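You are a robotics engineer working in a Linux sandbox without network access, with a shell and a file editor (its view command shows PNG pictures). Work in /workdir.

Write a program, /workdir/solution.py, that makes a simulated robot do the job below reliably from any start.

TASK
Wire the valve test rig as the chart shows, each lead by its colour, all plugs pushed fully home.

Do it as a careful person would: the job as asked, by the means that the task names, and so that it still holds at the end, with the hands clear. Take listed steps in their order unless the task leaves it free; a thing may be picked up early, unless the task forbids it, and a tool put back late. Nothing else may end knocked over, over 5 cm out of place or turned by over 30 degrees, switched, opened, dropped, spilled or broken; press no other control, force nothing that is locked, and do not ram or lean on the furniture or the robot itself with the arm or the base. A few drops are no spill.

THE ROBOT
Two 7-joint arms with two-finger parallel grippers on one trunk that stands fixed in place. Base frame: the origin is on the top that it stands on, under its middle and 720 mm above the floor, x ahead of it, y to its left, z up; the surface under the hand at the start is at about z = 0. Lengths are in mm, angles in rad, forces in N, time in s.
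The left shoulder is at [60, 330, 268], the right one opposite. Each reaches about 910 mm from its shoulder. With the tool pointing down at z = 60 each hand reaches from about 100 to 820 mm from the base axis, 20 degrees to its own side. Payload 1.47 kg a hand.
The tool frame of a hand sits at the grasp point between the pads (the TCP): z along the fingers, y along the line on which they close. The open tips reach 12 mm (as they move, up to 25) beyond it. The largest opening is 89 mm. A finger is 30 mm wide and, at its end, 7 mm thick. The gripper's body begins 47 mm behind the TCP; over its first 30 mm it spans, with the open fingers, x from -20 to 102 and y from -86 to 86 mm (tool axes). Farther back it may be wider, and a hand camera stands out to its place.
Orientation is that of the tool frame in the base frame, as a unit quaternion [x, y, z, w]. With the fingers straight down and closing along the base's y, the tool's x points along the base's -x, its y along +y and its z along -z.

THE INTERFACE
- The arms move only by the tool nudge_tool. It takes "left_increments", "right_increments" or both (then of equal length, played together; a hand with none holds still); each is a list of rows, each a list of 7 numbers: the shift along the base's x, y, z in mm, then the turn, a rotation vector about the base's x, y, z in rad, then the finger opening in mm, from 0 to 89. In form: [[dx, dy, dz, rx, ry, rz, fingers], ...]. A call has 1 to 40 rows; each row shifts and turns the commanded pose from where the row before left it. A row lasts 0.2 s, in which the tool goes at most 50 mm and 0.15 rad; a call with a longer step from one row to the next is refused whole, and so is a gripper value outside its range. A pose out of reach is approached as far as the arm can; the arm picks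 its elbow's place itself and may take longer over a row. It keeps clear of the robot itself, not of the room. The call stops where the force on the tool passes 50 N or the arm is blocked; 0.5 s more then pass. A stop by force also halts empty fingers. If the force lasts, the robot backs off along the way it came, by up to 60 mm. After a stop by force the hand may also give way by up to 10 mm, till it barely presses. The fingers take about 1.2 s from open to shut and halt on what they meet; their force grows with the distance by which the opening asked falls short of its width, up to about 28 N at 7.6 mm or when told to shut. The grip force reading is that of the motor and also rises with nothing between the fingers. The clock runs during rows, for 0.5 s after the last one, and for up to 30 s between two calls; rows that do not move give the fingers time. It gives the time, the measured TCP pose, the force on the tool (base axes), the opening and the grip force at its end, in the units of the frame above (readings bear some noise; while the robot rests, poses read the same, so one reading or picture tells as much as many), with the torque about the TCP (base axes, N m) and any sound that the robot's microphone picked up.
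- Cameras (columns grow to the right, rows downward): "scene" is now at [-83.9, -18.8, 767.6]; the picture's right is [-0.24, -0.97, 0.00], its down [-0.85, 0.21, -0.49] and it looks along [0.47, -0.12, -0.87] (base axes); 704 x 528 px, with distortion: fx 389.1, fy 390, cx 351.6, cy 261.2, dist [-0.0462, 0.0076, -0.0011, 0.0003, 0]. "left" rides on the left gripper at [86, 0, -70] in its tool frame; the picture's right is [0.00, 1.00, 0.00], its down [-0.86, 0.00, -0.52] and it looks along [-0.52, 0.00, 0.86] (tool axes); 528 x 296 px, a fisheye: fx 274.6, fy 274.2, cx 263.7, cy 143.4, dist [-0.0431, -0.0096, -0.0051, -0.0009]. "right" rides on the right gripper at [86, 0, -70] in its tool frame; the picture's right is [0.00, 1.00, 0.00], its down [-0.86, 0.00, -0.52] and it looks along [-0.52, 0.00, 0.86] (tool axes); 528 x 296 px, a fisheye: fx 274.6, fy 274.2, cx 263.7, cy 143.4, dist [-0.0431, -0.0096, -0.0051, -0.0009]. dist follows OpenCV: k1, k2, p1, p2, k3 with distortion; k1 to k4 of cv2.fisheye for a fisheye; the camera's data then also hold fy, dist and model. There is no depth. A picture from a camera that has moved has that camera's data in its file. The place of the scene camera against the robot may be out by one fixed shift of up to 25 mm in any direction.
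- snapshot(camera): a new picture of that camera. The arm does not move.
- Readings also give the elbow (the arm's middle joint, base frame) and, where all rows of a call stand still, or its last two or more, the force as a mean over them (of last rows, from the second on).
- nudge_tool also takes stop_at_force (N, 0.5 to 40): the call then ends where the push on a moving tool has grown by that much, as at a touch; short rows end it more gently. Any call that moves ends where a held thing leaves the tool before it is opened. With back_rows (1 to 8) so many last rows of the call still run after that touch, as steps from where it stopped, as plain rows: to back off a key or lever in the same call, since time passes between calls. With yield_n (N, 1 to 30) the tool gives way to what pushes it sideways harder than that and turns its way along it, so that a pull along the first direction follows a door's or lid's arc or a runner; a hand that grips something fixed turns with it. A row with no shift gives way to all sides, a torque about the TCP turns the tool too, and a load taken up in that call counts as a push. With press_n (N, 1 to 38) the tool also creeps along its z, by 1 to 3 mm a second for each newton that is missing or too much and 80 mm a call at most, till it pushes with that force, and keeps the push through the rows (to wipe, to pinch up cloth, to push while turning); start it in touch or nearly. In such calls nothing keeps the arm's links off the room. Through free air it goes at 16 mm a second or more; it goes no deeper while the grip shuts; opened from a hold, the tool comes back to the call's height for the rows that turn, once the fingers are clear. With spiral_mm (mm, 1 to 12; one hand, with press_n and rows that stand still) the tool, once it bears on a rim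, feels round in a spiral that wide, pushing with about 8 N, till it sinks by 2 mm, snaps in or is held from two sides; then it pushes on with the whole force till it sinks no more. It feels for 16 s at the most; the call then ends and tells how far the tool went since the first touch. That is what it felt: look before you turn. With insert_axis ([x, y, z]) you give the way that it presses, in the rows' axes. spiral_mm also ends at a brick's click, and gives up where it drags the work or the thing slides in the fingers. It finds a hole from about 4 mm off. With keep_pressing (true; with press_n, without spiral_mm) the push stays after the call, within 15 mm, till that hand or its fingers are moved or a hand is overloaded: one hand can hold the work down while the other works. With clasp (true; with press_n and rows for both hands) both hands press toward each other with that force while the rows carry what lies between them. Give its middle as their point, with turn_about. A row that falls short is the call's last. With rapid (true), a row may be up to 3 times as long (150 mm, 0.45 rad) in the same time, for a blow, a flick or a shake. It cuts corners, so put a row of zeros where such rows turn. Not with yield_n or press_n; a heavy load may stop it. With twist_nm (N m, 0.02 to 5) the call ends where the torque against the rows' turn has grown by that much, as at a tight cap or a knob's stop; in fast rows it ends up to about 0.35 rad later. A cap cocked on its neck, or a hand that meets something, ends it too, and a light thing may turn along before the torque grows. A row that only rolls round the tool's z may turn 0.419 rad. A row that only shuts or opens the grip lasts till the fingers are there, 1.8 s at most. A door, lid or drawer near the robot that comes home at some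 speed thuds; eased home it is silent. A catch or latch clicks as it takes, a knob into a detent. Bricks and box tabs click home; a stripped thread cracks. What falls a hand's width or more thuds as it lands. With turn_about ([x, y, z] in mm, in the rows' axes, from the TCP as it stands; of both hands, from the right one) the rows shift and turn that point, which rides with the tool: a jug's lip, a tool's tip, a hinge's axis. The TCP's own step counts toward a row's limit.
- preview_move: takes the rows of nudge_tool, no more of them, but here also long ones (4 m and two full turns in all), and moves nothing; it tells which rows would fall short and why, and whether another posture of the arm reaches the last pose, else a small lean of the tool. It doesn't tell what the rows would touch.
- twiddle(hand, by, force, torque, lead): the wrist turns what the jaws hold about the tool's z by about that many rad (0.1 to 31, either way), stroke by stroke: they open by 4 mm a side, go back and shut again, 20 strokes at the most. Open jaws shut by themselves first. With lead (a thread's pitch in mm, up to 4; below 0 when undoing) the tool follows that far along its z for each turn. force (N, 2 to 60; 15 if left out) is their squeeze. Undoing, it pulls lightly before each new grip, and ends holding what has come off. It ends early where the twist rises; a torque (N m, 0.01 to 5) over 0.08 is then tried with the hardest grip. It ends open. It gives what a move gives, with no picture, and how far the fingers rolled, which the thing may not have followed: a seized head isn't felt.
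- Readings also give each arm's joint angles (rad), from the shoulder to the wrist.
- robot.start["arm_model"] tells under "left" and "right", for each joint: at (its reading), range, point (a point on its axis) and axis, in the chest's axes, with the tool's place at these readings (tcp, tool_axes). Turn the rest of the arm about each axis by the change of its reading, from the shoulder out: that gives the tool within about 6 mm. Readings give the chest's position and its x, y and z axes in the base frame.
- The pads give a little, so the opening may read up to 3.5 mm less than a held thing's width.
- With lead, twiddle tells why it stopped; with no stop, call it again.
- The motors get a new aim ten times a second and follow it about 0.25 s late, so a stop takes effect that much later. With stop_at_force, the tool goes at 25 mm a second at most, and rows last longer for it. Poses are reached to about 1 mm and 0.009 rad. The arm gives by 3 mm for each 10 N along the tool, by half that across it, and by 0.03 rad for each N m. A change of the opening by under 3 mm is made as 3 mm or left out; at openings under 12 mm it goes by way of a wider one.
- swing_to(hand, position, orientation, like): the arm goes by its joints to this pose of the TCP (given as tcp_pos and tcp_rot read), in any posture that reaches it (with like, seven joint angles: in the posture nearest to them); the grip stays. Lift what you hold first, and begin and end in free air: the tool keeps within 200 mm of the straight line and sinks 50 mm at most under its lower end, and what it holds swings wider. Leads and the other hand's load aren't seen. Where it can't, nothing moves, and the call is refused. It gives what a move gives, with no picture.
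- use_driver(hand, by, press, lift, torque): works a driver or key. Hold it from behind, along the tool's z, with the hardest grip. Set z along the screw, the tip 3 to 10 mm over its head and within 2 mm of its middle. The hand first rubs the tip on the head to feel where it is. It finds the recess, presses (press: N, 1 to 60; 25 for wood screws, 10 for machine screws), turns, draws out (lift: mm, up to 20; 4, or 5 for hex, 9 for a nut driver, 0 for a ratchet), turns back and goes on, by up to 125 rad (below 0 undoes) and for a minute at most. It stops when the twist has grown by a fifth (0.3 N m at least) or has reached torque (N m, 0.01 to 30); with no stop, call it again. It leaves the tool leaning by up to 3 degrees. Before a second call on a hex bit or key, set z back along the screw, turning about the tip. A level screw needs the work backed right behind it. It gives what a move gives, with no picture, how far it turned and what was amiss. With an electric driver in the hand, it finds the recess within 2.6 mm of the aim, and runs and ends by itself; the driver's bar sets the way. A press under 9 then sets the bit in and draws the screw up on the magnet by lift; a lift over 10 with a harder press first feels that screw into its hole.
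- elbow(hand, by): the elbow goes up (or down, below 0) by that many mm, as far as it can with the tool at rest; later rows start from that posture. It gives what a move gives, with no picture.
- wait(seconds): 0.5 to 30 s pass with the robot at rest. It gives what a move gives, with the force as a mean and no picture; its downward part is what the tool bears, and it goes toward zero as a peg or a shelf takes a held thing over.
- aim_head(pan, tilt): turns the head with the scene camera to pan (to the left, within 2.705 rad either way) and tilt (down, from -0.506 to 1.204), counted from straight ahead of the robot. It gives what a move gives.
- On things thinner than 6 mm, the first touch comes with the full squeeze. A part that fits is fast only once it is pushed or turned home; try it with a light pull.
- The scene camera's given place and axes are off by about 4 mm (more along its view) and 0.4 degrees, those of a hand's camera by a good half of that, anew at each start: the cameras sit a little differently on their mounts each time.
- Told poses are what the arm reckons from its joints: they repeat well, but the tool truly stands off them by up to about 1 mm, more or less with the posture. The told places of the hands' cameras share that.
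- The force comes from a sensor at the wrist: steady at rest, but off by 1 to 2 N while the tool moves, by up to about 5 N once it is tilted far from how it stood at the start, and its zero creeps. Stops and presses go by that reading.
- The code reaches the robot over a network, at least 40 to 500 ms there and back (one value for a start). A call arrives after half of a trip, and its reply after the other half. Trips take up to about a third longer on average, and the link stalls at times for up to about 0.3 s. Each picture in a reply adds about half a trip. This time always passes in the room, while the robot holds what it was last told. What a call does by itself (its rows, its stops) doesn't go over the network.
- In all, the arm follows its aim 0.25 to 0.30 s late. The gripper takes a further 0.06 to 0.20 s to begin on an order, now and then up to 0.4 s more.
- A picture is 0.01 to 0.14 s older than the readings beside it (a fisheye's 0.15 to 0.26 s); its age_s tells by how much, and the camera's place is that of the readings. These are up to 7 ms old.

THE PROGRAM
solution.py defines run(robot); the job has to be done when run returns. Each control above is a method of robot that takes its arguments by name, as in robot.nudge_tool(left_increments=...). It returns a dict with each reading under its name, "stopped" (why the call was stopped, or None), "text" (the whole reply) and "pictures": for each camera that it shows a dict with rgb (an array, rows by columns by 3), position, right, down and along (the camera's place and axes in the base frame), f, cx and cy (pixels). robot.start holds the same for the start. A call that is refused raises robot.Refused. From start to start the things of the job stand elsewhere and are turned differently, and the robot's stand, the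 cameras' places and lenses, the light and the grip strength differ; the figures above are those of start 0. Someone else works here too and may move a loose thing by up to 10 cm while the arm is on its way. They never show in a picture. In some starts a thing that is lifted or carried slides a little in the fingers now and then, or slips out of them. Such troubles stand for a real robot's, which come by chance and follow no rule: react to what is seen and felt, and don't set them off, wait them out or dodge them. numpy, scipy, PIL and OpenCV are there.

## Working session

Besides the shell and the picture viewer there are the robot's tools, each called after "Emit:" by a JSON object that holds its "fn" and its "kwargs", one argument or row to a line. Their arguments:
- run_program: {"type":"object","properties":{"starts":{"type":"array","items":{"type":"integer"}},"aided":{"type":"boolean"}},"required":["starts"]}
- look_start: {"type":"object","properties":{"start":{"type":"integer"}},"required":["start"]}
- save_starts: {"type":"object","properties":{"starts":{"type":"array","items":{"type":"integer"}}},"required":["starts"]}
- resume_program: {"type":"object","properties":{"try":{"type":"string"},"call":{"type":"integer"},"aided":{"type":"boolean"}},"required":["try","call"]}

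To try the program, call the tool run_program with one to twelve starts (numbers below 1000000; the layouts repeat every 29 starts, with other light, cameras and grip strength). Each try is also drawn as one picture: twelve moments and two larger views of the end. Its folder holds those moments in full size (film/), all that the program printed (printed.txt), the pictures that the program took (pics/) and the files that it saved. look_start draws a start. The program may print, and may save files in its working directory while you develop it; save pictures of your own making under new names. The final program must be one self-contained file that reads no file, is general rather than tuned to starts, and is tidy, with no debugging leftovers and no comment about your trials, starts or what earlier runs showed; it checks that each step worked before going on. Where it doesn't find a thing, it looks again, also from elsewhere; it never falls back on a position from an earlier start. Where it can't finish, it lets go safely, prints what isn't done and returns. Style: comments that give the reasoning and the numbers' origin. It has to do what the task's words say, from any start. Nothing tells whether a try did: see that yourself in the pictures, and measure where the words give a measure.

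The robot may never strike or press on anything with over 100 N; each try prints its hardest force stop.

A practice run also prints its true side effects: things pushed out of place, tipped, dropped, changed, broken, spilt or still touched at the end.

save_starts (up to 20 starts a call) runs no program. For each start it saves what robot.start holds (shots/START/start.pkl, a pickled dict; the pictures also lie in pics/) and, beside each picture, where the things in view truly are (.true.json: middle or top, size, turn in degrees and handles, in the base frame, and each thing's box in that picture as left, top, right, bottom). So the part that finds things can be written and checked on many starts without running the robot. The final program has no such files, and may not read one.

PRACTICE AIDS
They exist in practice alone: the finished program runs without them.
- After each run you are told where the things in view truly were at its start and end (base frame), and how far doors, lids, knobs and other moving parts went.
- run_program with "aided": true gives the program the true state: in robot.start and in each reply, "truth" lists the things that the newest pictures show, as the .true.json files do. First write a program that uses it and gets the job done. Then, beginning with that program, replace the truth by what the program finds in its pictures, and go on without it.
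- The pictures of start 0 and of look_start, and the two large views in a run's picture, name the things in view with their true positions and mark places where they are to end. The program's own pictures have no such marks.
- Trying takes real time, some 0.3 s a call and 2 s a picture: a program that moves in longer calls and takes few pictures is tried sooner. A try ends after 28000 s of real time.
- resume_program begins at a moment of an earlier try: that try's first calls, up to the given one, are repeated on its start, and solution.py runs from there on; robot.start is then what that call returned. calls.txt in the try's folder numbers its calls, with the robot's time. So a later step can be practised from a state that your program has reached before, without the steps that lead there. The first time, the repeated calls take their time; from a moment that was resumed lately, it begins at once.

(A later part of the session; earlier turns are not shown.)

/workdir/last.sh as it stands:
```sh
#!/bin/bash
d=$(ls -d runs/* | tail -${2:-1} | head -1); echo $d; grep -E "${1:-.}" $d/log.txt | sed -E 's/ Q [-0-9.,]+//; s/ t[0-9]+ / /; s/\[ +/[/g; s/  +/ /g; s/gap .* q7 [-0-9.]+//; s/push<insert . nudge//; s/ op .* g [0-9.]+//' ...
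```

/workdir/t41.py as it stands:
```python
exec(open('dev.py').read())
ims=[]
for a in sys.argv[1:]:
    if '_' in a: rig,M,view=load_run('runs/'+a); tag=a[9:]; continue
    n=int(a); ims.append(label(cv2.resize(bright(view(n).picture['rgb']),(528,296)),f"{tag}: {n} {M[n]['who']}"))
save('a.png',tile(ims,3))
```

```bash
cd /workdir && ./last.sh "DO|SURVEY|PRINT|lift|travel<tow|touch|snap (left|right)" | grep -v "survey<work" | head -60; ls runs/044_start181/pics | head -40
```

```text
runs/044_start181
SURVEY 0 HEATA:(-78,72,-104|0.77)
DO 5 tow left HEAT A socket [374.3 -25.3 40. ] aim [-2.1 0.1 -0.4] [-61.2 132.1 29.1 68.7 32.1 0. ] [-164.4 171.9 29.1 85.9 32.1 0. ]
12 hover<tow snap left
15 come_near<tow snap left
17 touch_down<<genexpr> l nudge stop [0. 0.1 -22.3] -> [313.3 -5.6 29.1] [68.8 -0. -31.6] F [0.1 1.5 -0.1] M [-10 2 -3]  stopped in row 11 (left hand)
19 lift<tow l nudge stop [0. 0. 25.] -> [313.2 -5. 54.1] [68.8 -0. -31.6] F [0.2 1.5 -1.1] M [-6 -1 -2]  
20 travel<tow l swing -> [308.1 -5.8 72.7] [68.7 -0.1 -31.7] F [0.1 1.3 -1. ] M [-7 -3 -2]  
21 travel<tow l swing -> [303.4 -5.4 91.6] [68.8 -0. -31.6] F [0.2 1.5 -1.4] M [-7 -1 -3]  
22 travel<tow l swing -> [299.1 -5.6 110.7] [68.6 0. -32.1] F [0. 1.6 -1.6] M [-5 -5 -4]  
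23 travel<tow l swing -> [293.9 -5.3 129. ] [68.6 -0.1 -32. ] F [0.1 1.3 -1.1] M [-7 -1 -2]  
24 travel<tow l swing -> [275.9 0.3 130.1] [68.6 0. -32.1] F [0.1 1.4 -0.9] M [-9 -1 -4]  
25 travel<tow l swing -> [258.4 6.9 129.8] [68.6 -0.1 -32. ] F [0. 1.1 -1. ] M [-7 -4 -5]  
26 travel<tow l swing -> [241.3 14.7 129.2] [68.6 0. -32.1] F [0.1 1.1 -0.9] M [-7 -2 -3]  
27 travel<tow l swing -> [226.6 25.4 129.1] [77.3 -0.2 -32. ] F [0.1 1.2 -1.1] M [-7 -4 -4]  
28 travel<tow l swing -> [209.5 34.5 128.5] [86. -0.2 -32. ] F [0.4 1.5 -1. ] M [-11 0 0]  
29 travel<tow l swing -> [210. 33.4 110. ] [85.8 -0.2 -32. ] F [-0.2 1.4 -0.2] M [-13 0 -2]  
30 travel<tow l swing -> [209.8 34.6 91.8] [85.8 -0.2 -32. ] F [0. 1. -0.3] M [-9 2 0]  
31 travel<tow l swing -> [209.8 33.9 72.7] [85.7 -0.1 -32.1] F [-0.3 1.3 -0.4] M [-12 -3 -3]  
32 travel<tow l swing -> [210.1 34.3 54.1] [85.9 -0.2 -32.1] F [0. 1.1 -0.4] M [-9 2 -1]  
33 touch_down<tow l nudge stop [-0.1 -0.1 -23. ] -> [209.8 34. 31.5] [85.9 -0.2 -32.1] F [0.1 1.4 -0.8] M [-9 1 0]  
SURVEY 41 HEATA:(-150,106,-53|0.71)
DO 46 connect right HEAT A socket [374.3 -25.3 40. ] aim [1.4 0.7 -0.5] [-155. 113. 27.1 -52.8 10. 0. ]
52 hover<connect snap right
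56 come_near<connect snap right
PRINT HEAT A: the lead is not where it was seen
SURVEY 61 HEATA:(-145,103,-77|0.52)
DO 66 connect right HEAT A socket [374.3 -25.3 40. ] aim [1.4 0.7 -0.5] [-147.2 111.6 27.1 -77.1 10. 0. ]
72 hover<connect snap right
75 come_near<connect snap right
PRINT HEAT A: the lead is not where it was seen
SURVEY 80 HEATA:(-147,100,-56|0.54)
DO 85 connect right HEAT A socket [374.3 -25.3 40. ] aim [1.4 0.7 -0.5] [-151.9 107.8 27.1 -55.7 10. 0. ]
92 hover<connect snap right
95 come_near<connect snap right
PRINT HEAT A: the lead is not where it was seen
PRINT Not known to be home: HEAT A
849_scene.json
849_scene.png
851_left.json
851_left.png
853_right.json
853_right.png
860_left.json
860_left.png
863_left.json
863_left.png
890_scene.json
890_scene.png
892_left.json
892_left.png
894_right.json
894_right.png
900_right.json
900_right.png
904_right.json
904_right.png
910_scene.json
910_scene.png
912_left.json
912_left.png
914_right.json
914_right.png
920_right.json
920_right.png
923_right.json
923_right.png
929_scene.json
929_scene.png
931_left.json
931_left.png
933_right.json
933_right.png
940_right.json
940_right.png
943_right.json
943_right.png
```

```bash
cd /workdir && python t41.py 044_start181 12 15 52 56 72 75 92 95 42
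```

```text
(no output)
```

View /workdir/v/a.png

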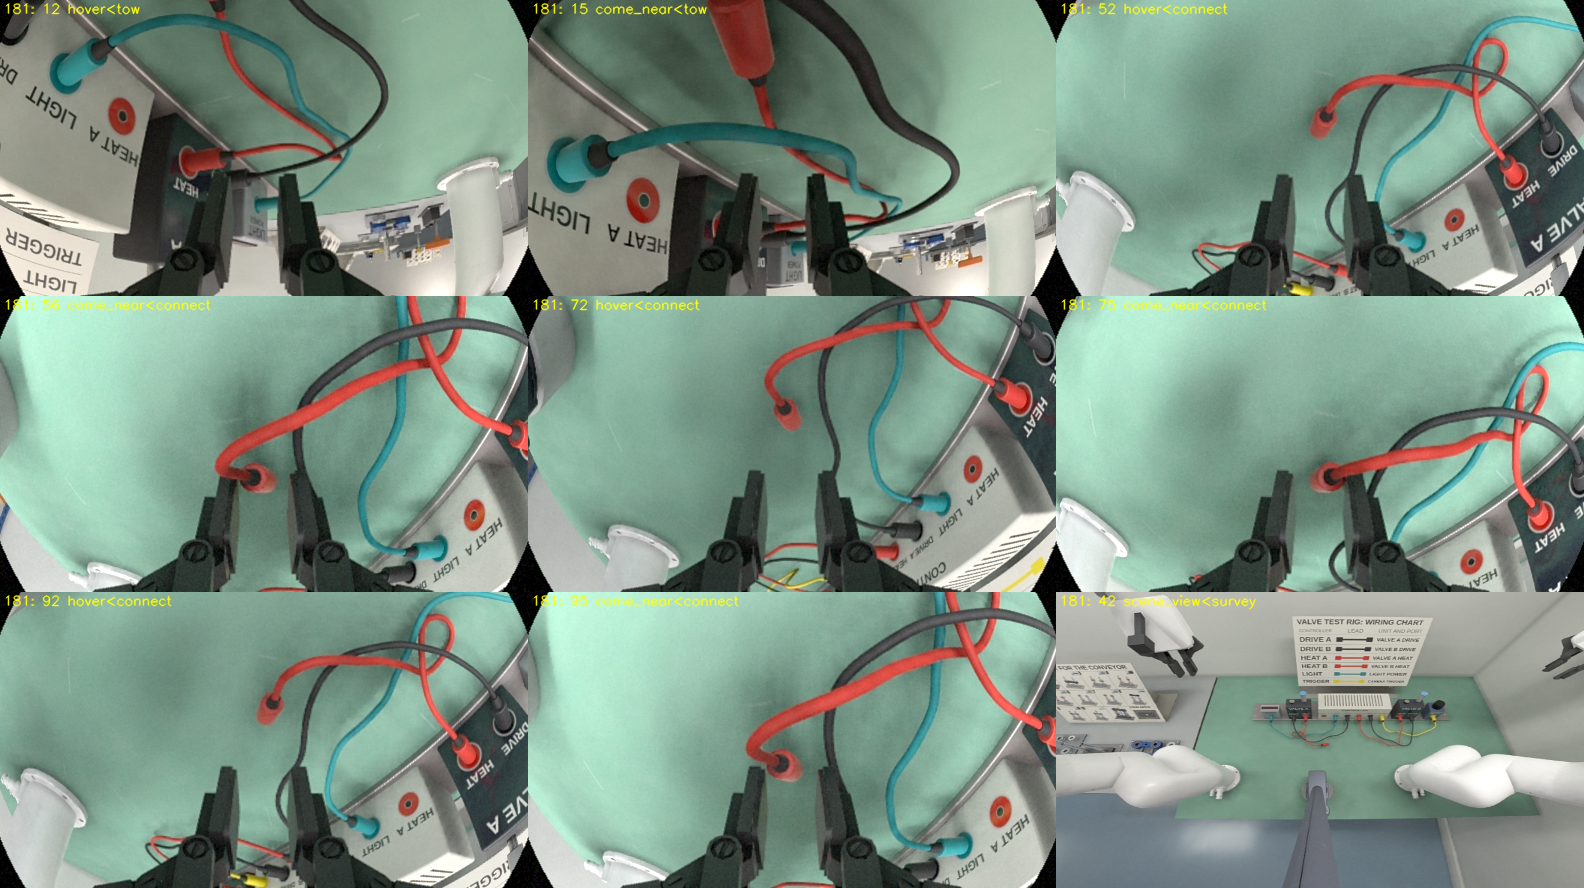

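```bash
cd /workdir && wc -l src/*.py && cat mk.sh res1.sh && cat src/h_job.py
```

```text
  136 src/a_base.py
  176 src/b_cam.py
  112 src/c_rig.py
  201 src/d_plug.py
  133 src/e_plan.py
  174 src/f_leads.py
  116 src/g_arm.py
  713 src/h_job.py
   73 src/z_debug.py
 1834 total
#!/bin/bash
cd /workdir; if [ "$1" = final ]; then cat src/[a-w]_*.py > solution.py; else cat src/[a-w]_*.py src/z_debug.py > solution.py; fi
python3 -c "import ast;ast.parse(open('solution.py').read())" && wc -l solution.py
#!/bin/bash
# res1.sh RUN N ROUNDS
./mk.sh >/dev/null; python mkresume.py $1 $2; echo "ROUNDS = $3" >> solution.py


# -------------------------------------------------------------------------------- the job

ROUNDS = 84                 # twelve plugs, and six times as many moves to spare
HIGH = 100.0                # lift at which a towed plug swings out from under a hanging lead
HOVER = 75.0                # lift over the grip for looking and carrying
LOW = 25.0                  # lift for a last look; the fingertips pass over other leads here
ASTRIDE = 9.5               # an opening that passes a plug's cone but not its body
SHOULDER = 25.0             # this far back from their grip, the fingers' front meets the body's rear
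ENTERED = 0.23              # a pin that runs true slides in by this share of its length below 11 N
STRAYED = 7.0               # a hand that rises this far in a push has the plug turning in its fingers
# Where a socket is felt for, to the left and upward. Its mouth draws in a pin from 2 mm off, so
# probes 2.7 mm apart leave no gap. The fingers centre a plug sideways, and a pin that rested on
# the mat is up to 5.5 mm low.
PROBES = 2.7 * np.array([(0, 0), (0, 1), (0, 2), (0, -1), (1, 0.5), (-1, 0.5), (1, -0.5), (-1, -0.5)])
ROLLS = np.radians((0, -15, 15))    # the plugs are round, so the hand may lean sideways
# Points that a carried plug may go by, as the shares of its shift and of its turn done there.
BY_WAYS = ((0.5, 0.5), (0.25, 0.25), (0, 0), (1, 0), (0, 1))
# Ways to pinch a cable, as the hand's tilt and its skew to the cable. Leaning as far as its
# camera allows and turned toward the panel, the hand gets to within 30 mm of it.
PINCHES = [(0.1, 0.0)] + [(0.56, skew) for skew in (0.0, 0.3, -0.3, 0.5, -0.5, 0.7, -0.7, 0.9, -0.9)]


def socket_tilt(name):
    """The hand leans back from the panel, more where a syringe stands over the socket."""
    return np.radians(14 if name in ("VALVE A HEAT", "VALVE B DRIVE") else 10)


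class Job:
    """What is known of the rig and the leads, and the moves that wire them."""

    def __init__(self, robot):
        self.robot = robot
        self.arms = [Arm(robot, hand) for hand in HANDS]
        self.rig, self.scene_mount, self.table = None, np.zeros(3), None
        self.close_views = []       # those taken since a lead was last touched
        self.ends = []
        for socket, port in CHART:
            a, b = End(socket, False), End(port, True)
            a.mate, b.mate = b, a
            self.ends += [a, b]

    # ---- getting about

    def other(self, arm):
        return self.arms[arm is self.arms[0]]

    def box_plugs(self, but=None):
        """Counts the seated plugs among the things to keep clear of."""
        plugs = [end.box for end in self.ends if end.seated and end is not but]
        self.rig.boxes = np.array([*FIXTURES, *plugs])

    def plan(self, arm, waypoints, start=None, finish=None):
        """Postures for the steps along a route, or None if the hand or the arm has no room."""
        poses = steps(waypoints)
        if any(hand_gap(self.rig, pose) < -1 for pose in poses[start is not None:]):
            return None
        return plan_postures(self.rig, arm.hand, poses, self.other(arm).home, start, finish)

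    def travel(self, arm, waypoints, then=()):
        """Swings through the waypoints, in postures from which those in then can be reached."""
        here = arm.pose
        here[3] = waypoints[0][3] + wrap(here[3] - waypoints[0][3])
        chain = self.plan(arm, [here, *waypoints, *then], start=arm.joints)
        if chain is None:
            raise Setback(f"no way on for the {arm.hand} arm")
        for joints in chain[1:len(steps([here, *waypoints]))]:
            arm.swing(joints)

    def lane(self, pose, distance):
        """The pose, drawn back to at least this distance from the panel."""
        return moved(pose, -max(0, self.rig.from_base(pose[:3])[0] + distance) * self.rig.inward)

    def raised(self, pose, height):
        """A pose above another. A swing bows by up to 8 mm, so near the panel it leans away."""
        near = self.rig.from_base(pose[:3])[0] > -130
        return moved(pose, height * (Z - 0.2 * near * self.rig.inward))

    def hovering(self, grip):
        """The way down to a grip."""
        return [self.raised(grip, HOVER), self.raised(grip, LOW), grip]

    def ways_up(self, arm, pose):
        """Routes from a pose up into free air: back from the panel, straight up, or away from the
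        arm's own column."""
        def lifted(height):
            return np.r_[pose[:2], max(pose[2], height), pose[3:]]

        first = [self.lane(self.raised(pose, 103 - pose[2]), 35)] if pose[2] < 90 else []
        return [first + [top] for top in (self.lane(lifted(190), 110), self.lane(lifted(250), 60),
                                          moved(lifted(200), 90 * heading(arm.bearing(pose[:3]))))]

    def way_in(self, arm, poses):
        """Postures that lead the parked arm to the first of some poses so that it can go on
        through the rest, or None."""
        if self.plan(arm, poses[::-1]):
            for way in self.ways_up(arm, poses[0]):
                chain = self.plan(arm, poses[::-1] + way, finish=arm.home)
                if chain:
                    return chain[::-1][:len(steps(poses[:1] + way))]
        return None

    def approach(self, arm, poses):
        way = self.way_in(arm, poses)
        if way is None:
            raise NoRoom(f"no way in for the {arm.hand} arm")
        for joints in way:
            arm.swing(joints)

    def way_home(self, arm):
        here = arm.pose
        return next(filter(None, (self.plan(arm, [here] + way, start=arm.joints, finish=arm.home)
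                                  for way in [[]] + self.ways_up(arm, here))), None)

    def park(self, arm):
        """Takes the arm home: by a planned way if there is one, else back the way it came."""
        for planned in (True, False, True):
            with suppress(Setback):
                way = self.way_home(arm) if planned else None
                if way is None:
                    arm.retrace(0)
                for joints in way[1:] if way else ():
                    arm.swing(joints)
                if abs(arm.joints - arm.home).max() > 0.03:
                    arm.swing(arm.home)
                arm.trail = []
                return
        raise Setback(f"the {arm.hand} arm cannot get back")

    def settle_in(self, arm):
        """Gives an arm its home, high beside the rig: out of the other's way, looking down on
        the leads."""
        place = vec(280, self.rig.origin[1] + 400 * arm.side, 450)
        pose = (*place, arm.bearing(place) + 0.45 * arm.side, -0.35, 0)
        options, cost = rate_postures(self.rig, arm.hand, pose, tuple(self.other(arm).home))
        if not len(options):
            raise Setback(f"no place for the {arm.hand} arm to wait")
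        arm.home = options[(cost + 0.3 * ((options - arm.joints) ** 2).sum(1)).argmin()]
        self.park(arm)

    # ---- looking

    def scene_view(self):
        return View(self.robot.snapshot(camera="scene")["pictures"]["scene"], self.scene_mount)

    def look_from(self, arm, poses):
        """A list with the view from the first of some poses that the arm can reach."""
        views = []
        for pose in poses:
            if not views and self.way_in(arm, [pose]):
                with suppress(Setback):
                    self.approach(arm, [pose])
                    views.append(arm.look())
                self.park(arm)
        return views

    def prepare(self):
        """Finds the rig, parks the arms, and calibrates the cameras and the sockets' place."""
        start = self.robot.start["pictures"]
        finger_views = {arm: [arm.view(start[arm.hand])] for arm in self.arms}
        self.rig = find_rig([View(start["scene"])])
        for pan in (0.0, -0.4, 0.4):
            if self.rig is None:
                self.robot.aim_head(pan=pan, tilt=1.0)
                self.rig = find_rig([self.scene_view()])
        if self.rig is None:
            raise Setback("the rig is not in sight")
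        for arm in sorted(self.arms, key=lambda arm: arm.side * (self.rig.origin - arm.tcp)[1]):
            self.settle_in(arm)
        self.robot.aim_head(pan=0.0, tilt=1.15)
        for arm in self.arms:
            finger_views[arm].append(arm.look())
            arm.mount = calibrate_mount(finger_views[arm])
        views = [arm.view(finger_views[arm][-1].picture) for arm in self.arms]
        self.rig = find_rig(views, self.rig) or self.rig

        # Near the fingers, where they are calibrated, the hand cameras are good to 0.5 mm.
        views = []
        for arm in self.arms:
            views += self.look_from(arm, [
                np.r_[self.rig.to_base([-65, place * arm.side, 85]), self.rig.yaw, 0.2, 0]
                for place in (145, 90, 0, -90)])
            arm.set_grip(OPEN)
        self.rig = find_rig(views, self.rig) or self.rig
        self.scene_mount = scene_mount(self.scene_view().picture, self.rig)

    def survey(self, more_views=()):
        """Finds the loose plugs, and checks that the seated ones are still there."""
        views = [self.scene_view()] + [arm.look() for arm in self.arms]
        self.table = Table(self.rig, views + self.close_views[-3:] + list(more_views))
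        for colour in RADIUS:
            match_plugs(self.table, [end for end in self.ends if end.colour == colour])
        for end in self.ends:
            if end.seated:      # from afar, only a plug that has gone altogether shows
                fit = seat_fit(self.rig, views, end)
                end.usual_fit = end.usual_fit or fit
                end.doubtful |= fit < min(0.6 * end.usual_fit, 0.28)

    def inspect(self):
        """Looks at the seated plugs from close by, a unit or half the controller at a time, and
        doubts those that are not seen flush with the panel. A tug may draw one out by less than
        a picture shows."""
        for low, high in ((150, 350), (0, 150), (-150, 0), (-350, -150)):
            ends = [end for end in self.ends if end.seated and low < end.place < high]
            place = self.rig.to_base([-45, (low + high) / 2, 150])
            views = []
            for arm in sorted(self.arms, key=lambda arm: -arm.side * place[1]):
                if ends and not views:
                    views = self.look_from(arm, [np.r_[place, self.rig.yaw + turned, 0.3, 0]
                                                 for turned in (0, 0.4, -0.4)])
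            for end in ends:
                end.doubtful = end.tugged or not (views and looks_home(self.rig, views[0], end))

    def look_around(self):
        """Nearer views: of both ends of the rig, of its middle, and beside the mast."""
        views = []
        for arm in self.arms:
            for place in (self.rig.to_base([-100, 400 * arm.side, 250]),
                          self.rig.to_base([-120, 160 * arm.side, 230]), vec(230, 110 * arm.side, 230)):
                yaws = arm.bearing(place) + arm.side * vec(0.4, 1.0, -0.4)
                views += self.look_from(arm, [np.r_[place, yaw, -0.3, 0] for yaw in yaws])
        return views

    # ---- choosing

    def seat_pose(self, arm, end, roll, held=None):
        """The hand's pose with the plug home. held is the body's middle in the tool frame, if it
        is in the hand already."""
        angles = (self.rig.yaw, socket_tilt(end.name), roll)
        if held is None:
            held = CORNER + (GRIP_BACK * X + RADIUS[end.colour] * Z) @ tool_axes(0, angles[1])
        home = self.rig.socket(end.name) - BODY / 2 * self.rig.inward + arm.aim_error
        return np.r_[home - tool_axes(*angles) @ held, angles]

    def before_socket(self, end, seat):
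        """The way to a seat: from above the neighbouring plugs, with the pin 16 mm off the panel."""
        front = moved(seat, -(PIN[end.colour] + 16) * self.rig.inward)
        return [moved(front, 35 * Z), front, seat]

    def onto_plug(self, seat):
        """The way down to a plug that may stand out of its socket: a grip 8 mm behind the usual."""
        hold = moved(seat, -8 * self.rig.inward)
        return [self.raised(hold, 35), hold]

    def carry_routes(self, end, grip, seat):
        """Routes from a grip to a seat that keep the hand off the rig and the cable slack. If
        the plug has given trouble, another distance from the panel comes first."""
        lifted, final = self.raised(grip, HOVER), self.before_socket(end, seat)
        lanes = np.roll((100, 150, 70, PIN[end.colour] + 40), len(end.tried) // 4)
        for distance, shares in product(lanes, BY_WAYS):
            route = [lifted, self.lane(lifted + np.repeat(shares, 3) * (final[0] - lifted), distance),
                     self.lane(final[0], min(distance, 100)), final[0]]
            poses = steps(route)
            span = [np.linalg.norm(fingertips(pose) - end.mate.plug.tail)
                    for pose in [grip] + poses] if end.mate.seated else [0]
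            if (max(span) < max(CABLE_SPAN, span[0] + 8)
                    and all(hand_gap(self.rig, pose) > 3 for pose in poses)):
                yield route + final[1:]

    def grips(self, end, plug, looped=False):
        """Ways to pick up a plug and plug it in, best first: arm, grip and the hand's roll at the
        socket. The plug is turned the short way from how its lead runs, unless it is looped."""
        grip = plug.grip(np.sign(end.place) * (0.6 if end.at_port else -0.6), socket_tilt(end.name))
        grip[3] -= 2 * np.pi * looped * np.sign(grip[3])
        if hand_gap(self.rig, grip) < 3:
            return
        leftward = grip[3] + self.rig.socket(end.name)[1] / 400
        arms = [arm for arm in sorted(self.arms, key=lambda arm: -arm.side * leftward)
                if self.plan(arm, self.hovering(grip))]
        for roll in ROLLS:
            for arm in arms:
                seat = self.seat_pose(arm, end, roll)
                if self.plan(arm, self.before_socket(end, seat)) and any(
                        self.way_in(arm, self.hovering(grip) + route)
                        for route in islice(self.carry_routes(end, grip, seat), 4)):
                    yield arm, grip, roll

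    def pinches(self, stretch):
        """Ways to pinch a stretch of cable, best first: arm and grip. If it is pinched askew, the
        plug had better trail behind the hand, where it is turned away from the panel."""
        found = []
        for way, arm in product((np.pi, 0), self.arms):
< truncated lines 301-436 >
... product((False, True), ends):
            yield from ((self.connect, end, *way) for way in self.grips(end, end.plug, looped))
        for end in self.to_do():    # in a tight spot, or out of sight under other leads
            if end.loose or thorough and end.plug is not None:
                yield from ((self.tow, end, *way) for way in self.tows(end, 6))

    def next_move(self, thorough=False):
        """The best move that does not begin with a grip which has failed twice."""
        for move in self.moves(thorough):
            end, grip = move[1], move[3]
            if sum(np.linalg.norm((grip - old)[:3]) < 8 and abs(wrap(grip[3] - old[3])) < 0.3
                   for old in end.tried) < 2:
                return move
        return None

    # ---- doing

    def touch_down(self, arm, pose):
        """Lowers the fingertips until they touch, and tells how far above the pose that was."""
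        arm.go(moved(pose, -4 * Z), step=2, stop_at_force=3)
        return arm.tcp[2] - pose[2]

    def locate(self, arm, piece, grip, view, reach):
        """A piece of a lead and the grip for it, as a close view gives them."""
        piece = piece.find_again(view, reach)
        if piece is None:
            raise Setback("the lead is not where it was seen")
        grip = piece.grip(*grip[3:5])
        gap = hand_gap(self.rig, grip, arm.grip)
        if gap < -1.5:
            raise NoRoom("no room for the fingers")
        return piece, moved(grip, min(gap - 1.5, 0) * self.rig.inward)  # the opening has 3 mm to spare

    def hover(self, arm, piece, grip, then):
        """Goes above a piece, in a posture from which the poses in then can be reached, and looks.
        The survey is good to a few mm; what lies over 27 mm off has moved, or is another thing."""
        arm.set_grip(piece.opening(grip))
        self.approach(arm, self.hovering(grip) + then)
        arm.free_force = arm.force
        self.close_views.append(arm.look())
        return self.locate(arm, piece, grip, self.close_views[-1], 27)

    def come_near(self, arm, piece, grip, then):
        """A last look, with the piece so near the fingertips that the camera's errors cancel."""
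        self.travel(arm, [self.raised(grip, LOW)], [grip] + then)
        piece, grip = self.locate(arm, piece, grip, arm.look(), 9)
        self.close_views = []
        return piece, grip

    def land(self, arm, pose):
        """Sets the fingertips on the mat. On a cable they stop 3 to 6 mm above it."""
        arm.go(moved(pose, min(arm.tcp[2] - pose[2], 18) * Z), step=3, stop_at_force=4)
        # The force reading wanders while the arm moves, so a first early stop may be a false one.
        if all(self.touch_down(arm, pose) > 2.5 for _ in range(2)):
            raise NoRoom("the fingers did not get down to the mat")

    def comb(self, arm, plug, grip, ahead, opening):
        """Brings the fingers down ahead of a plug, where there is room, and draws them back along
        the table on both sides of it. They push away what lay in their place."""
        front = moved(grip, ahead * plug.axis)
        arm.set_grip(opening)
        arm.go(moved(front, LOW * Z), step=8, stop_at_force=4)
        self.land(arm, front)
        arm.nudge(1.5 * Z)
        arm.set_grip(OPEN)
        arm.nudge(-ahead * plug.axis, step=4, stop_at_force=6)
        return self.locate(arm, plug, grip, arm.look(), 12)

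    def take(self, arm, piece, grip):
        self.land(arm, grip)
        opening = arm.grip
        arm.set_grip(SHUT)
        arm.taken_at = len(arm.trail)
        if not piece.fills(arm.opening):
            arm.set_grip(opening)
            raise NoRoom("the fingers did not take hold cleanly")

    def lift(self, arm, piece):
        arm.nudge(LOW * Z, step=8, stop_at_force=8)
        arm.check_slack()
        if arm.stopped or not piece.fills(arm.opening):
            raise Setback("the lead did not come up")

    def tow(self, end, arm, grip, stretch, drop, lift):
        """Draws a plug along by its cable."""
        stretch, grip = self.hover(arm, stretch, grip, self.tow_route(grip, drop, lift))
        stretch, grip = self.come_near(arm, stretch, grip, self.tow_route(grip, drop, lift))
        self.take(arm, stretch, grip)
        self.lift(arm, stretch)
        self.travel(arm, self.tow_route(grip, drop, lift)[1:-1], [drop])
        if not stretch.fills(arm.opening):
            raise Setback("the cable slipped out")
        self.touch_down(arm, moved(drop, 6 * Z))
        arm.set_grip(stretch.opening(drop))

    def push(self, arm, seat, pin, entered=False):
        """Pushes the held plug toward its seat, and tells how deep its pin got. The push bends
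        the wrist, and a plug pushed askew jams: so each step gives way to the side force and
        turns the hand straight again, and a plug that sticks is rocked about the socket's mouth.
        Nose up comes first, since a lead that lay across something is gripped nose down."""
        inward, across, rest, snaps = self.rig.inward, self.rig.axes[:, 1], arm.force, arm.snaps
        mouth = fingertips(seat) + (GRIP_BACK + BODY / 2) * inward + 7 * Z
        rocks = list(np.radians((2.5, 2.5, 2.5, -4, -3.5, -2.5, 2.5)))
        aim, spun, goal, since_snap, stuck = arm.tcp.copy(), np.zeros(3), seat.copy(), -1, False
        for count in range(40):
            push = (rest - arm.force) @ inward
            depth = pin + (fingertips(arm.pose) - fingertips(seat)) @ inward
            since_snap += arm.snaps > snaps
            # The catch takes up to 2 mm before the end, so two steps follow the snap. The pads
            # slip from about 35 N on.
            if (since_snap == 2 or push > (34 if entered or depth > ENTERED * pin else 11)
                    or depth > pin + 4 or arm.tcp[2] > seat[2] + STRAYED):
                break
            stuck |= push > 27
            rock = rocks.pop(0) if stuck and rocks and since_snap < 0 else 0.0
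            ahead = np.clip((27 - push) / 2, -1, 2.7) if rock else 2.7 if count else 5.0
            shift = (ahead * inward + 0.3 * (arm.force - rest + push * inward)
                     + rock * np.cross(arm.tcp - mouth, across))
            spin = 0.6 * arm.spin_to(goal)
            aim, spun, goal[4] = aim + shift, spun + spin, goal[4] + rock
            arm.nudge(shift, spin - rock * across, still=2)
        arm.nudge(arm.tcp - aim, -spun, still=2)
        return depth

    def shove(self, arm, seat):
        """Pushes a plug that hangs in its socket from behind, with the fingers astride its cone,
        where they cannot slip. Its tail droops, so they lift it until it runs straight and snaps.
        Tells how far from home they ended; below zero they met nothing."""
        inward, home, snaps = self.rig.inward, moved(seat, -SHOULDER * self.rig.inward), arm.snaps
        for force in (24, 40):
            arm.go(moved(home, -10 * inward), step=6, stop_at_force=8)
            arm.set_grip(ASTRIDE)
            rest, aim, spun, since_snap = arm.force, arm.tcp.copy(), np.zeros(3), -1
            for _ in range(30):     # three steps follow the snap, which comes before the end
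                push, short = (rest - arm.force) @ inward, (home[:3] - arm.tcp) @ inward
                since_snap += arm.snaps > snaps
                if short < -5 or since_snap == 3 or since_snap < 0 and arm.tcp[2] > seat[2] + 3.5:
                    break
                shift = np.clip((force - push) / 2, -2, 2.7) * inward + (push > force - 8) * Z
                spin = 0.6 * arm.spin_to(seat)
                aim, spun = aim + shift, spun + spin
                arm.nudge(shift, spin, still=2)
            arm.nudge(arm.tcp - aim - 2 * inward, -spun)
            if short < -5 or arm.snaps > snaps:
                break
        arm.set_grip(OPEN)
        return short

    def probe_seat(self, seat, pin, aside, up):
        """The seat with the pin's tip shifted. A tip that has to go up belongs to a plug that
        was gripped nose down, tipped about a point some 35 mm behind; the hand leans to level it."""
        tip = fingertips(seat) + (GRIP_BACK + BODY / 2 + pin) * self.rig.inward + 7 * Z
        across, lean = self.rig.axes[:, 1], max(up, 0) / 35
        place = tip + aside * across + up * Z + turn(across, -lean) @ (seat[:3] - tip)
        return np.r_[place, seat[3:] + (0, lean, 0)]

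    def insert(self, arm, end, seat):
        """Feels the pin into its socket, pushes the plug until it snaps home and lets go. One
        that stays silent has not latched, however deep it is, and is drawn out again. Tells
        whether the plug slid so far back that the fingers may have met the panel before it did."""
        inward, pin, snaps = self.rig.inward, PIN[end.colour], arm.snaps
        front = moved(seat, -(pin + 15) * inward)
        arm.go(front, step=12)
        arm.go(moved(seat, -(pin + 6) * inward), step=3, stop_at_force=5)
        for probe in PROBES if not arm.stopped else ():
            goal = self.probe_seat(seat, pin, *probe)
            arm.go(moved(goal, -(pin + 3.5) * inward), still=2)
            depth = self.push(arm, goal, pin)
            if arm.snaps > snaps:
                arm.aim_error += 0.5 * np.clip(fingertips(arm.pose) - fingertips(seat), -2, 2)
                arm.set_grip(OPEN)
                return depth > pin + 2.5
            if depth > max(pin - 7, 3.5) and arm.tcp[2] < goal[2] + STRAYED - 1:    # it hangs there
                arm.set_grip(OPEN)
                short = self.shove(arm, self.seat_pose(arm, end, seat[5]))
                if arm.snaps > snaps:
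                    return False
                arm.go(moved(seat, -max(short, 0) * inward), step=6, stop_at_force=8)
                arm.set_grip(SHUT)
            if depth > ENTERED * pin:
                break
            arm.nudge(-(max(depth, 0) + 3) * inward)
        arm.go(front, step=4)
        arm.nudge(35 * Z, step=12)
        raise NoRoom("the plug did not go into its socket")     # it may have lain askew

    def mark(self, end, seated):
        """Notes whether an end's plug is in its socket."""
        end.seated, end.usual_fit = seated, None
        end.loose = end.doubtful = end.tugged = False
        inward = self.rig.inward
        end.plug = Plug(end.colour, self.rig.socket(end.name) - BODY / 2 * inward, inward)
        self.box_plugs()

    def connect(self, end, arm, grip, roll):
        """Picks up a loose plug and plugs it in."""
        route = next(route for route in self.carry_routes(end, grip, self.seat_pose(arm, end, roll))
                     if self.way_in(arm, self.hovering(grip) + route))
        end.plug, grip = self.hover(arm, end.plug, grip, route)
        pinned = end.plug.pinned(self.close_views[-1])
        landings = [(ahead, opening) for ahead, opening in end.plug.landings(self.close_views[-1])
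                    if not ahead or hand_gap(self.rig, moved(grip, ahead * end.plug.axis)) > 3]
        if not (landings or end.awkward):
            raise NoRoom("no room for the fingers")
        end.plug, grip = self.come_near(arm, end.plug, grip, route)
        if landings and landings[0][0]:
            end.plug, grip = self.comb(arm, end.plug, grip, *landings[0])
        self.take(arm, end.plug, grip)
        seat = self.seat_pose(arm, end, roll, (end.plug.centre - arm.tcp) @ arm.axes * (1, 0, 1))
        back = 3 * Z - (PIN[end.colour] + 12) * end.plug.axis
        if pinned and hand_gap(self.rig, moved(grip, back)) > 0:    # else the pin would hook that lead
            arm.nudge(back, step=6, stop_at_force=6)
        self.lift(arm, end.plug)
        self.travel(arm, [self.raised(grip, HOVER)] + route[1:-2], self.before_socket(end, seat))
        if not end.plug.fills(arm.opening):
            raise Setback("the plug slipped out")
        snaps, unsure = arm.snaps, True
        try:
            unsure = self.insert(arm, end, seat)
        finally:    # after a setback too, a plug that has snapped or was let go may be in its socket
            if arm.snaps > snaps or not arm.loaded:
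                self.mark(end, True)
                end.doubtful = unsure
                arm.set_grip(OPEN)
        arm.nudge(LOW * Z, step=12)

    def press(self, end, arm, seat):
        """Takes a plug that may have come loose and pushes it home, or finds that it has left its
        socket. While the plug keeps going in, the fingers take hold anew."""
        way, pin = self.onto_plug(seat), PIN[end.colour]
        arm.set_grip(OPEN)
        self.approach(arm, way + [seat])
        for _ in range(4):
            arm.go(way[1], step=5, stop_at_force=6)
            if arm.stopped:
                break
            arm.set_grip(SHUT)
            self.mark(end, end.plug.fills(arm.opening))
            depth = self.push(arm, seat, pin, entered=True) if end.seated else 0
            arm.set_grip(OPEN)
            if depth < pin:
                break
        arm.nudge(LOW * Z, step=12)

    def let_go(self, arm):
        """Puts what the hand still holds back where it came from, and parks the arm."""
        if arm.loaded:
            with suppress(Setback):
                arm.retrace(arm.taken_at)
            self.touch_down(arm, grip_pose(fingertips(arm.pose), *arm.pose[3:]))
        with suppress(Setback):
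            if arm.grip == SHUT:
                arm.set_grip(OPEN)
            if fingertips(arm.pose)[2] < LOW - 5:
                arm.nudge(LOW * Z, step=12)
        self.park(arm)

    def work(self):
        """Makes moves until none is left. What the survey misses is sought from other places."""
        inspected = False
        for _ in range(ROUNDS):
            self.survey()
            move = self.next_move()
            if move is None and self.to_do():
                self.survey(self.look_around())
                move = self.next_move(thorough=True)
            if move is None and not inspected:
                self.inspect()
                move, inspected = self.next_move(), True
            if move is None:
                return
            action, end, arm, grip, *arguments = move
            end.tried.append(grip)
            inspected = False
            try:
                action(end, arm, grip, *arguments)
                end.setbacks = 0
            except (Setback, self.robot.Refused) as setback:
                print(f"{end.name}: {setback}")
                end.setbacks += 1
                end.awkward |= isinstance(setback, NoRoom)
                for other in self.ends:
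                    other.tugged |= other.seated and isinstance(setback, Snag)
            self.let_go(arm)


def run(robot):
    job = Job(robot)
    try:
        job.prepare()
        job.work()
    except (Setback, robot.Refused) as reason:
        print("Stopped:", reason)
    missing = [end.name for end in job.ends if end.doubtful or not end.seated]
    print("Not known to be home: " + ", ".join(missing) if missing else "All twelve plugs are home.")
```

```bash
cd /workdir && sed -n 292,440p src/h_job.py
```

```text
    def handles(self, end, course):
        """The pieces of a lead by which its plug might be moved, how far behind it they are, and
        the cable that would trail."""
        if not end.awkward:
            yield Body(end.plug), 0, course[:0]
        arc = np.r_[0, np.linalg.norm(np.diff(course, axis=0), axis=1).cumsum()]
        for back in (20, 38, 58, 80, 105, 135, 170, 210):
            # Under a seated mate the course is cut short, where the cable passes its tail.
            if back < arc[-1] - (14 if end.mate.seated and back < 60 else 60):
                front, centre, rear = course[np.searchsorted(arc, back + vec(-14, 0, 14))]
                if self.table.cover(end.colour)[self.table.index(centre)] > 0.3:
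                    yield Stretch(end.colour, centre, unit(front - rear)), back, course[arc < back]

    def tows(self, end, margin=16):
        """Ways to pinch a lead, that far from all others, and draw its plug to a free place where
        it can be taken: arm, grip, the piece to pinch, the pose that lays it down, and the lift."""
        plug, mate, table = end.plug, end.mate, self.table
        course = table.course(plug, mate.plug.tail if mate.plug else self.rig.socket(mate.name))
        room = table.room(plug, course)
        hanging = np.zeros(len(room), bool)     # a lead takes up to 150 mm to droop to the mat
        for other in self.ends:
            if other.seated and other is not mate:
                hanging |= (room < 8) & (np.linalg.norm(table.spots - other.plug.tail, axis=1) < 150)
        shifts = grid(np.arange(-232, 233, 16), np.arange(-232, 233, 16), [0])
        pull = np.linalg.norm(shifts, axis=1)
        ideas = []
        for stretch, back, trailing in self.handles(end, course):
            centre = stretch.centre
            around = room[table.index(centre + np.outer((-14, 0, 14), stretch.axis))].min()
            pinches = around > margin + 6 * (back == 0) and self.pinches(stretch)
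            if not pinches:
                continue
            # Leads get wound round each other if one is drawn across another.
            path = table.index(centre + np.linspace(0 * shifts, shifts, 24))
            crossing = (1.5 * pull * (room[path] < 8).mean(0)
                        + 20 * (room[table.index(trailing)] < 10).sum())
            lifts = np.where(hanging[path].any(0), HIGH, LOW)
            stale = sum(ramp(np.linalg.norm(fingertips(old) - centre), 35, 10)
                        for old in end.tried[len(end.tried) - end.setbacks:])
            # A trailing thing swings in behind the pull along a tractrix. If the hand turns by as
            # much, the plug ends there however stiff its cable is. A short trail follows any turn.
            trail = (plug.centre - centre) * (1, 1, 0)
            askew = wrap(np.arctan2(trail[1], trail[0]) - np.arctan2(-shifts[:, 1], -shifts[:, 0]))
            swung = 2 * np.arctan(np.tan(askew / 2) * np.exp(-pull / np.linalg.norm(trail))) - askew
            for share in (1, 0.5, 0) if back < 60 else (1,):
                goals, turns = centre + shifts, turn(Z, share * swung)
                rests, axes = goals + turns @ trail, turns @ plug.axis
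                free = np.min([room[table.index(points)] + spare for points, spare in (
                    (goals, 6), (rests - 14 * axes, 0), (rests, 0),
                    (rests + (BODY / 2 + PIN[end.colour]) * axes, 12))], 0)
                fine = (free > 1.5 * margin) & (pull > 25) & ((abs(askew) < 2.2) | (back < 60))
                fine &= np.minimum(self.rig.gap(rests), column_gap(rests)) > 40
                if mate.seated:
                    fine &= np.linalg.norm(goals - mate.plug.tail, axis=1) < max(
                        CABLE_SPAN - back, np.linalg.norm(centre - mate.plug.tail))
                # In mm of towing: best is a short tow, near the plug, with room at both ends, and
                # not from where the last ones failed.
                cost = (pull + 0.6 * back + 30 * abs(share * swung) + pinches[0][0] + crossing
                        - 3 * np.minimum(free, 40) - 10 * min(around, 20) + 40 * stale)
                ideas += [(cost[k], stretch, pinches, goals[k], share * swung[k], lifts[k], rests[k],
                           axes[k]) for k in np.flatnonzero(fine)]

        useless = []        # resting places from which the plug could not be plugged in
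        for _, stretch, pinches, goal, turned, lift, *rest in sorted(ideas, key=lambda idea: idea[0]):
            rest = Plug(end.colour, *rest)
            if len(useless) > 20:
                return
            if hand_gap(self.rig, rest.grip(0, socket_tilt(end.name))) < 18 or any(
                    np.linalg.norm(rest.centre - other.centre) < 35 and rest.axis @ other.axis > 0.95
                    for other in useless):
                continue
            if not any(self.grips(end, rest)):
                useless.append(rest)
                continue
            for _, arm, grip in pinches:
                # The hand ends along the cable, so that little of the bend springs back.
                yaw = grip[3] + wrap(2 * (stretch.yaw - grip[3])) / 2 + turned
                drop = Stretch(end.colour, goal, heading(yaw)).grip(yaw, grip[4])
                if hand_gap(self.rig, drop) > 5 and self.way_in(
                        arm, self.hovering(grip) + self.tow_route(grip, drop, lift)):
                    yield arm, grip, stretch, drop, lift

    def tow_route(self, grip, drop, lift):
        """The hand draws away first, and turns where it has more room."""
        halfway = np.r_[(grip[:3] + drop[:3]) / 2, grip[3:]]
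        way = [self.raised(pose, lift) for pose in (grip, halfway, drop)]
        if lift > LOW:
            way = [self.raised(grip, LOW), *way, self.raised(drop, LOW)]
        return way + [drop]

    def buries(self, end):
        """About how many loose plugs an end's cable will lie on, once it is seated. It then runs
        from before the socket toward the far part of its old course, within 25 mm or so."""
        if end.plug is None or end.mate.plug is None:
            return 0
        x, y, _ = self.rig.from_base(0.3 * end.plug.centre + 0.7 * end.mate.plug.centre)
        near, far = self.rig.to_base([[-70, end.place, 7], [min(x, -150), y, 7]])
        far = near + 170 * unit(far - near)
        return sum(ramp(segment_distance(other.plug.centre, near, far), 55, 20)
                   for other in self.ends if other.loose and other not in (end, end.mate))

    def to_do(self):
        """Open ends in the order of work: the controller first, and no cable onto a loose plug.
        Else its sockets are filled from the outside in and the ports from the inside out, so
        that no cable hangs before an empty socket. One that keeps failing waits for the others."""
        return sorted((end for end in self.ends if not end.seated), key=lambda end: (
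            len(end.tried) // 8, end.at_port, end.setbacks // 2, round(2 * self.buries(end)),
            abs(end.place) * (1 if end.at_port else -1)))

    def moves(self, thorough):
        """What can be done next, best first: action, end, arm, grip, the action's other arguments."""
        for end, roll in product((end for end in self.ends if end.doubtful), ROLLS):
            self.box_plugs(but=end)
            for arm in sorted(self.arms, key=lambda arm: -arm.side * self.rig.socket(end.name)[1]):
                seat = self.seat_pose(arm, end, roll)
                if self.way_in(arm, self.onto_plug(seat) + [seat]):
                    yield self.press, end, arm, seat
        self.box_plugs()
        ends = [end for end in self.to_do() if end.loose]
        for end in ends:    # what is stuck by the panel comes out before other leads close it in
            if (self.rig.gap(end.plug.centre) < 80 and (end.mate.seated or not end.at_port)
                    and len(end.tried) < 6 and not any(self.grips(end, end.plug))):
                yield from ((self.tow, end, *way) for way in self.tows(end))
        for end in ends:
            if not end.awkward:
                yield from ((self.connect, end, *way) for way in self.grips(end, end.plug))
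            yield from ((self.tow, end, *way) for way in self.tows(end))
        for looped, end in product((False, True), ends):
            yield from ((self.connect, end, *way) for way in self.grips(end, end.plug, looped))
        for end in self.to_do():    # in a tight spot, or out of sight under other leads
            if end.loose or thorough and end.plug is not None:
                yield from ((self.tow, end, *way) for way in self.tows(end, 6))

    def next_move(self, thorough=False):
        """The best move that does not begin with a grip which has failed twice."""
        for move in self.moves(thorough):
            end, grip = move[1], move[3]
            if sum(np.linalg.norm((grip - old)[:3]) < 8 and abs(wrap(grip[3] - old[3])) < 0.3
                   for old in end.tried) < 2:
                return move
        return None

    # ---- doing

    def touch_down(self, arm, pose):
        """Lowers the fingertips until they touch, and tells how far above the pose that was."""
        arm.go(moved(pose, -4 * Z), step=2, stop_at_force=3)
        return arm.tcp[2] - pose[2]
```

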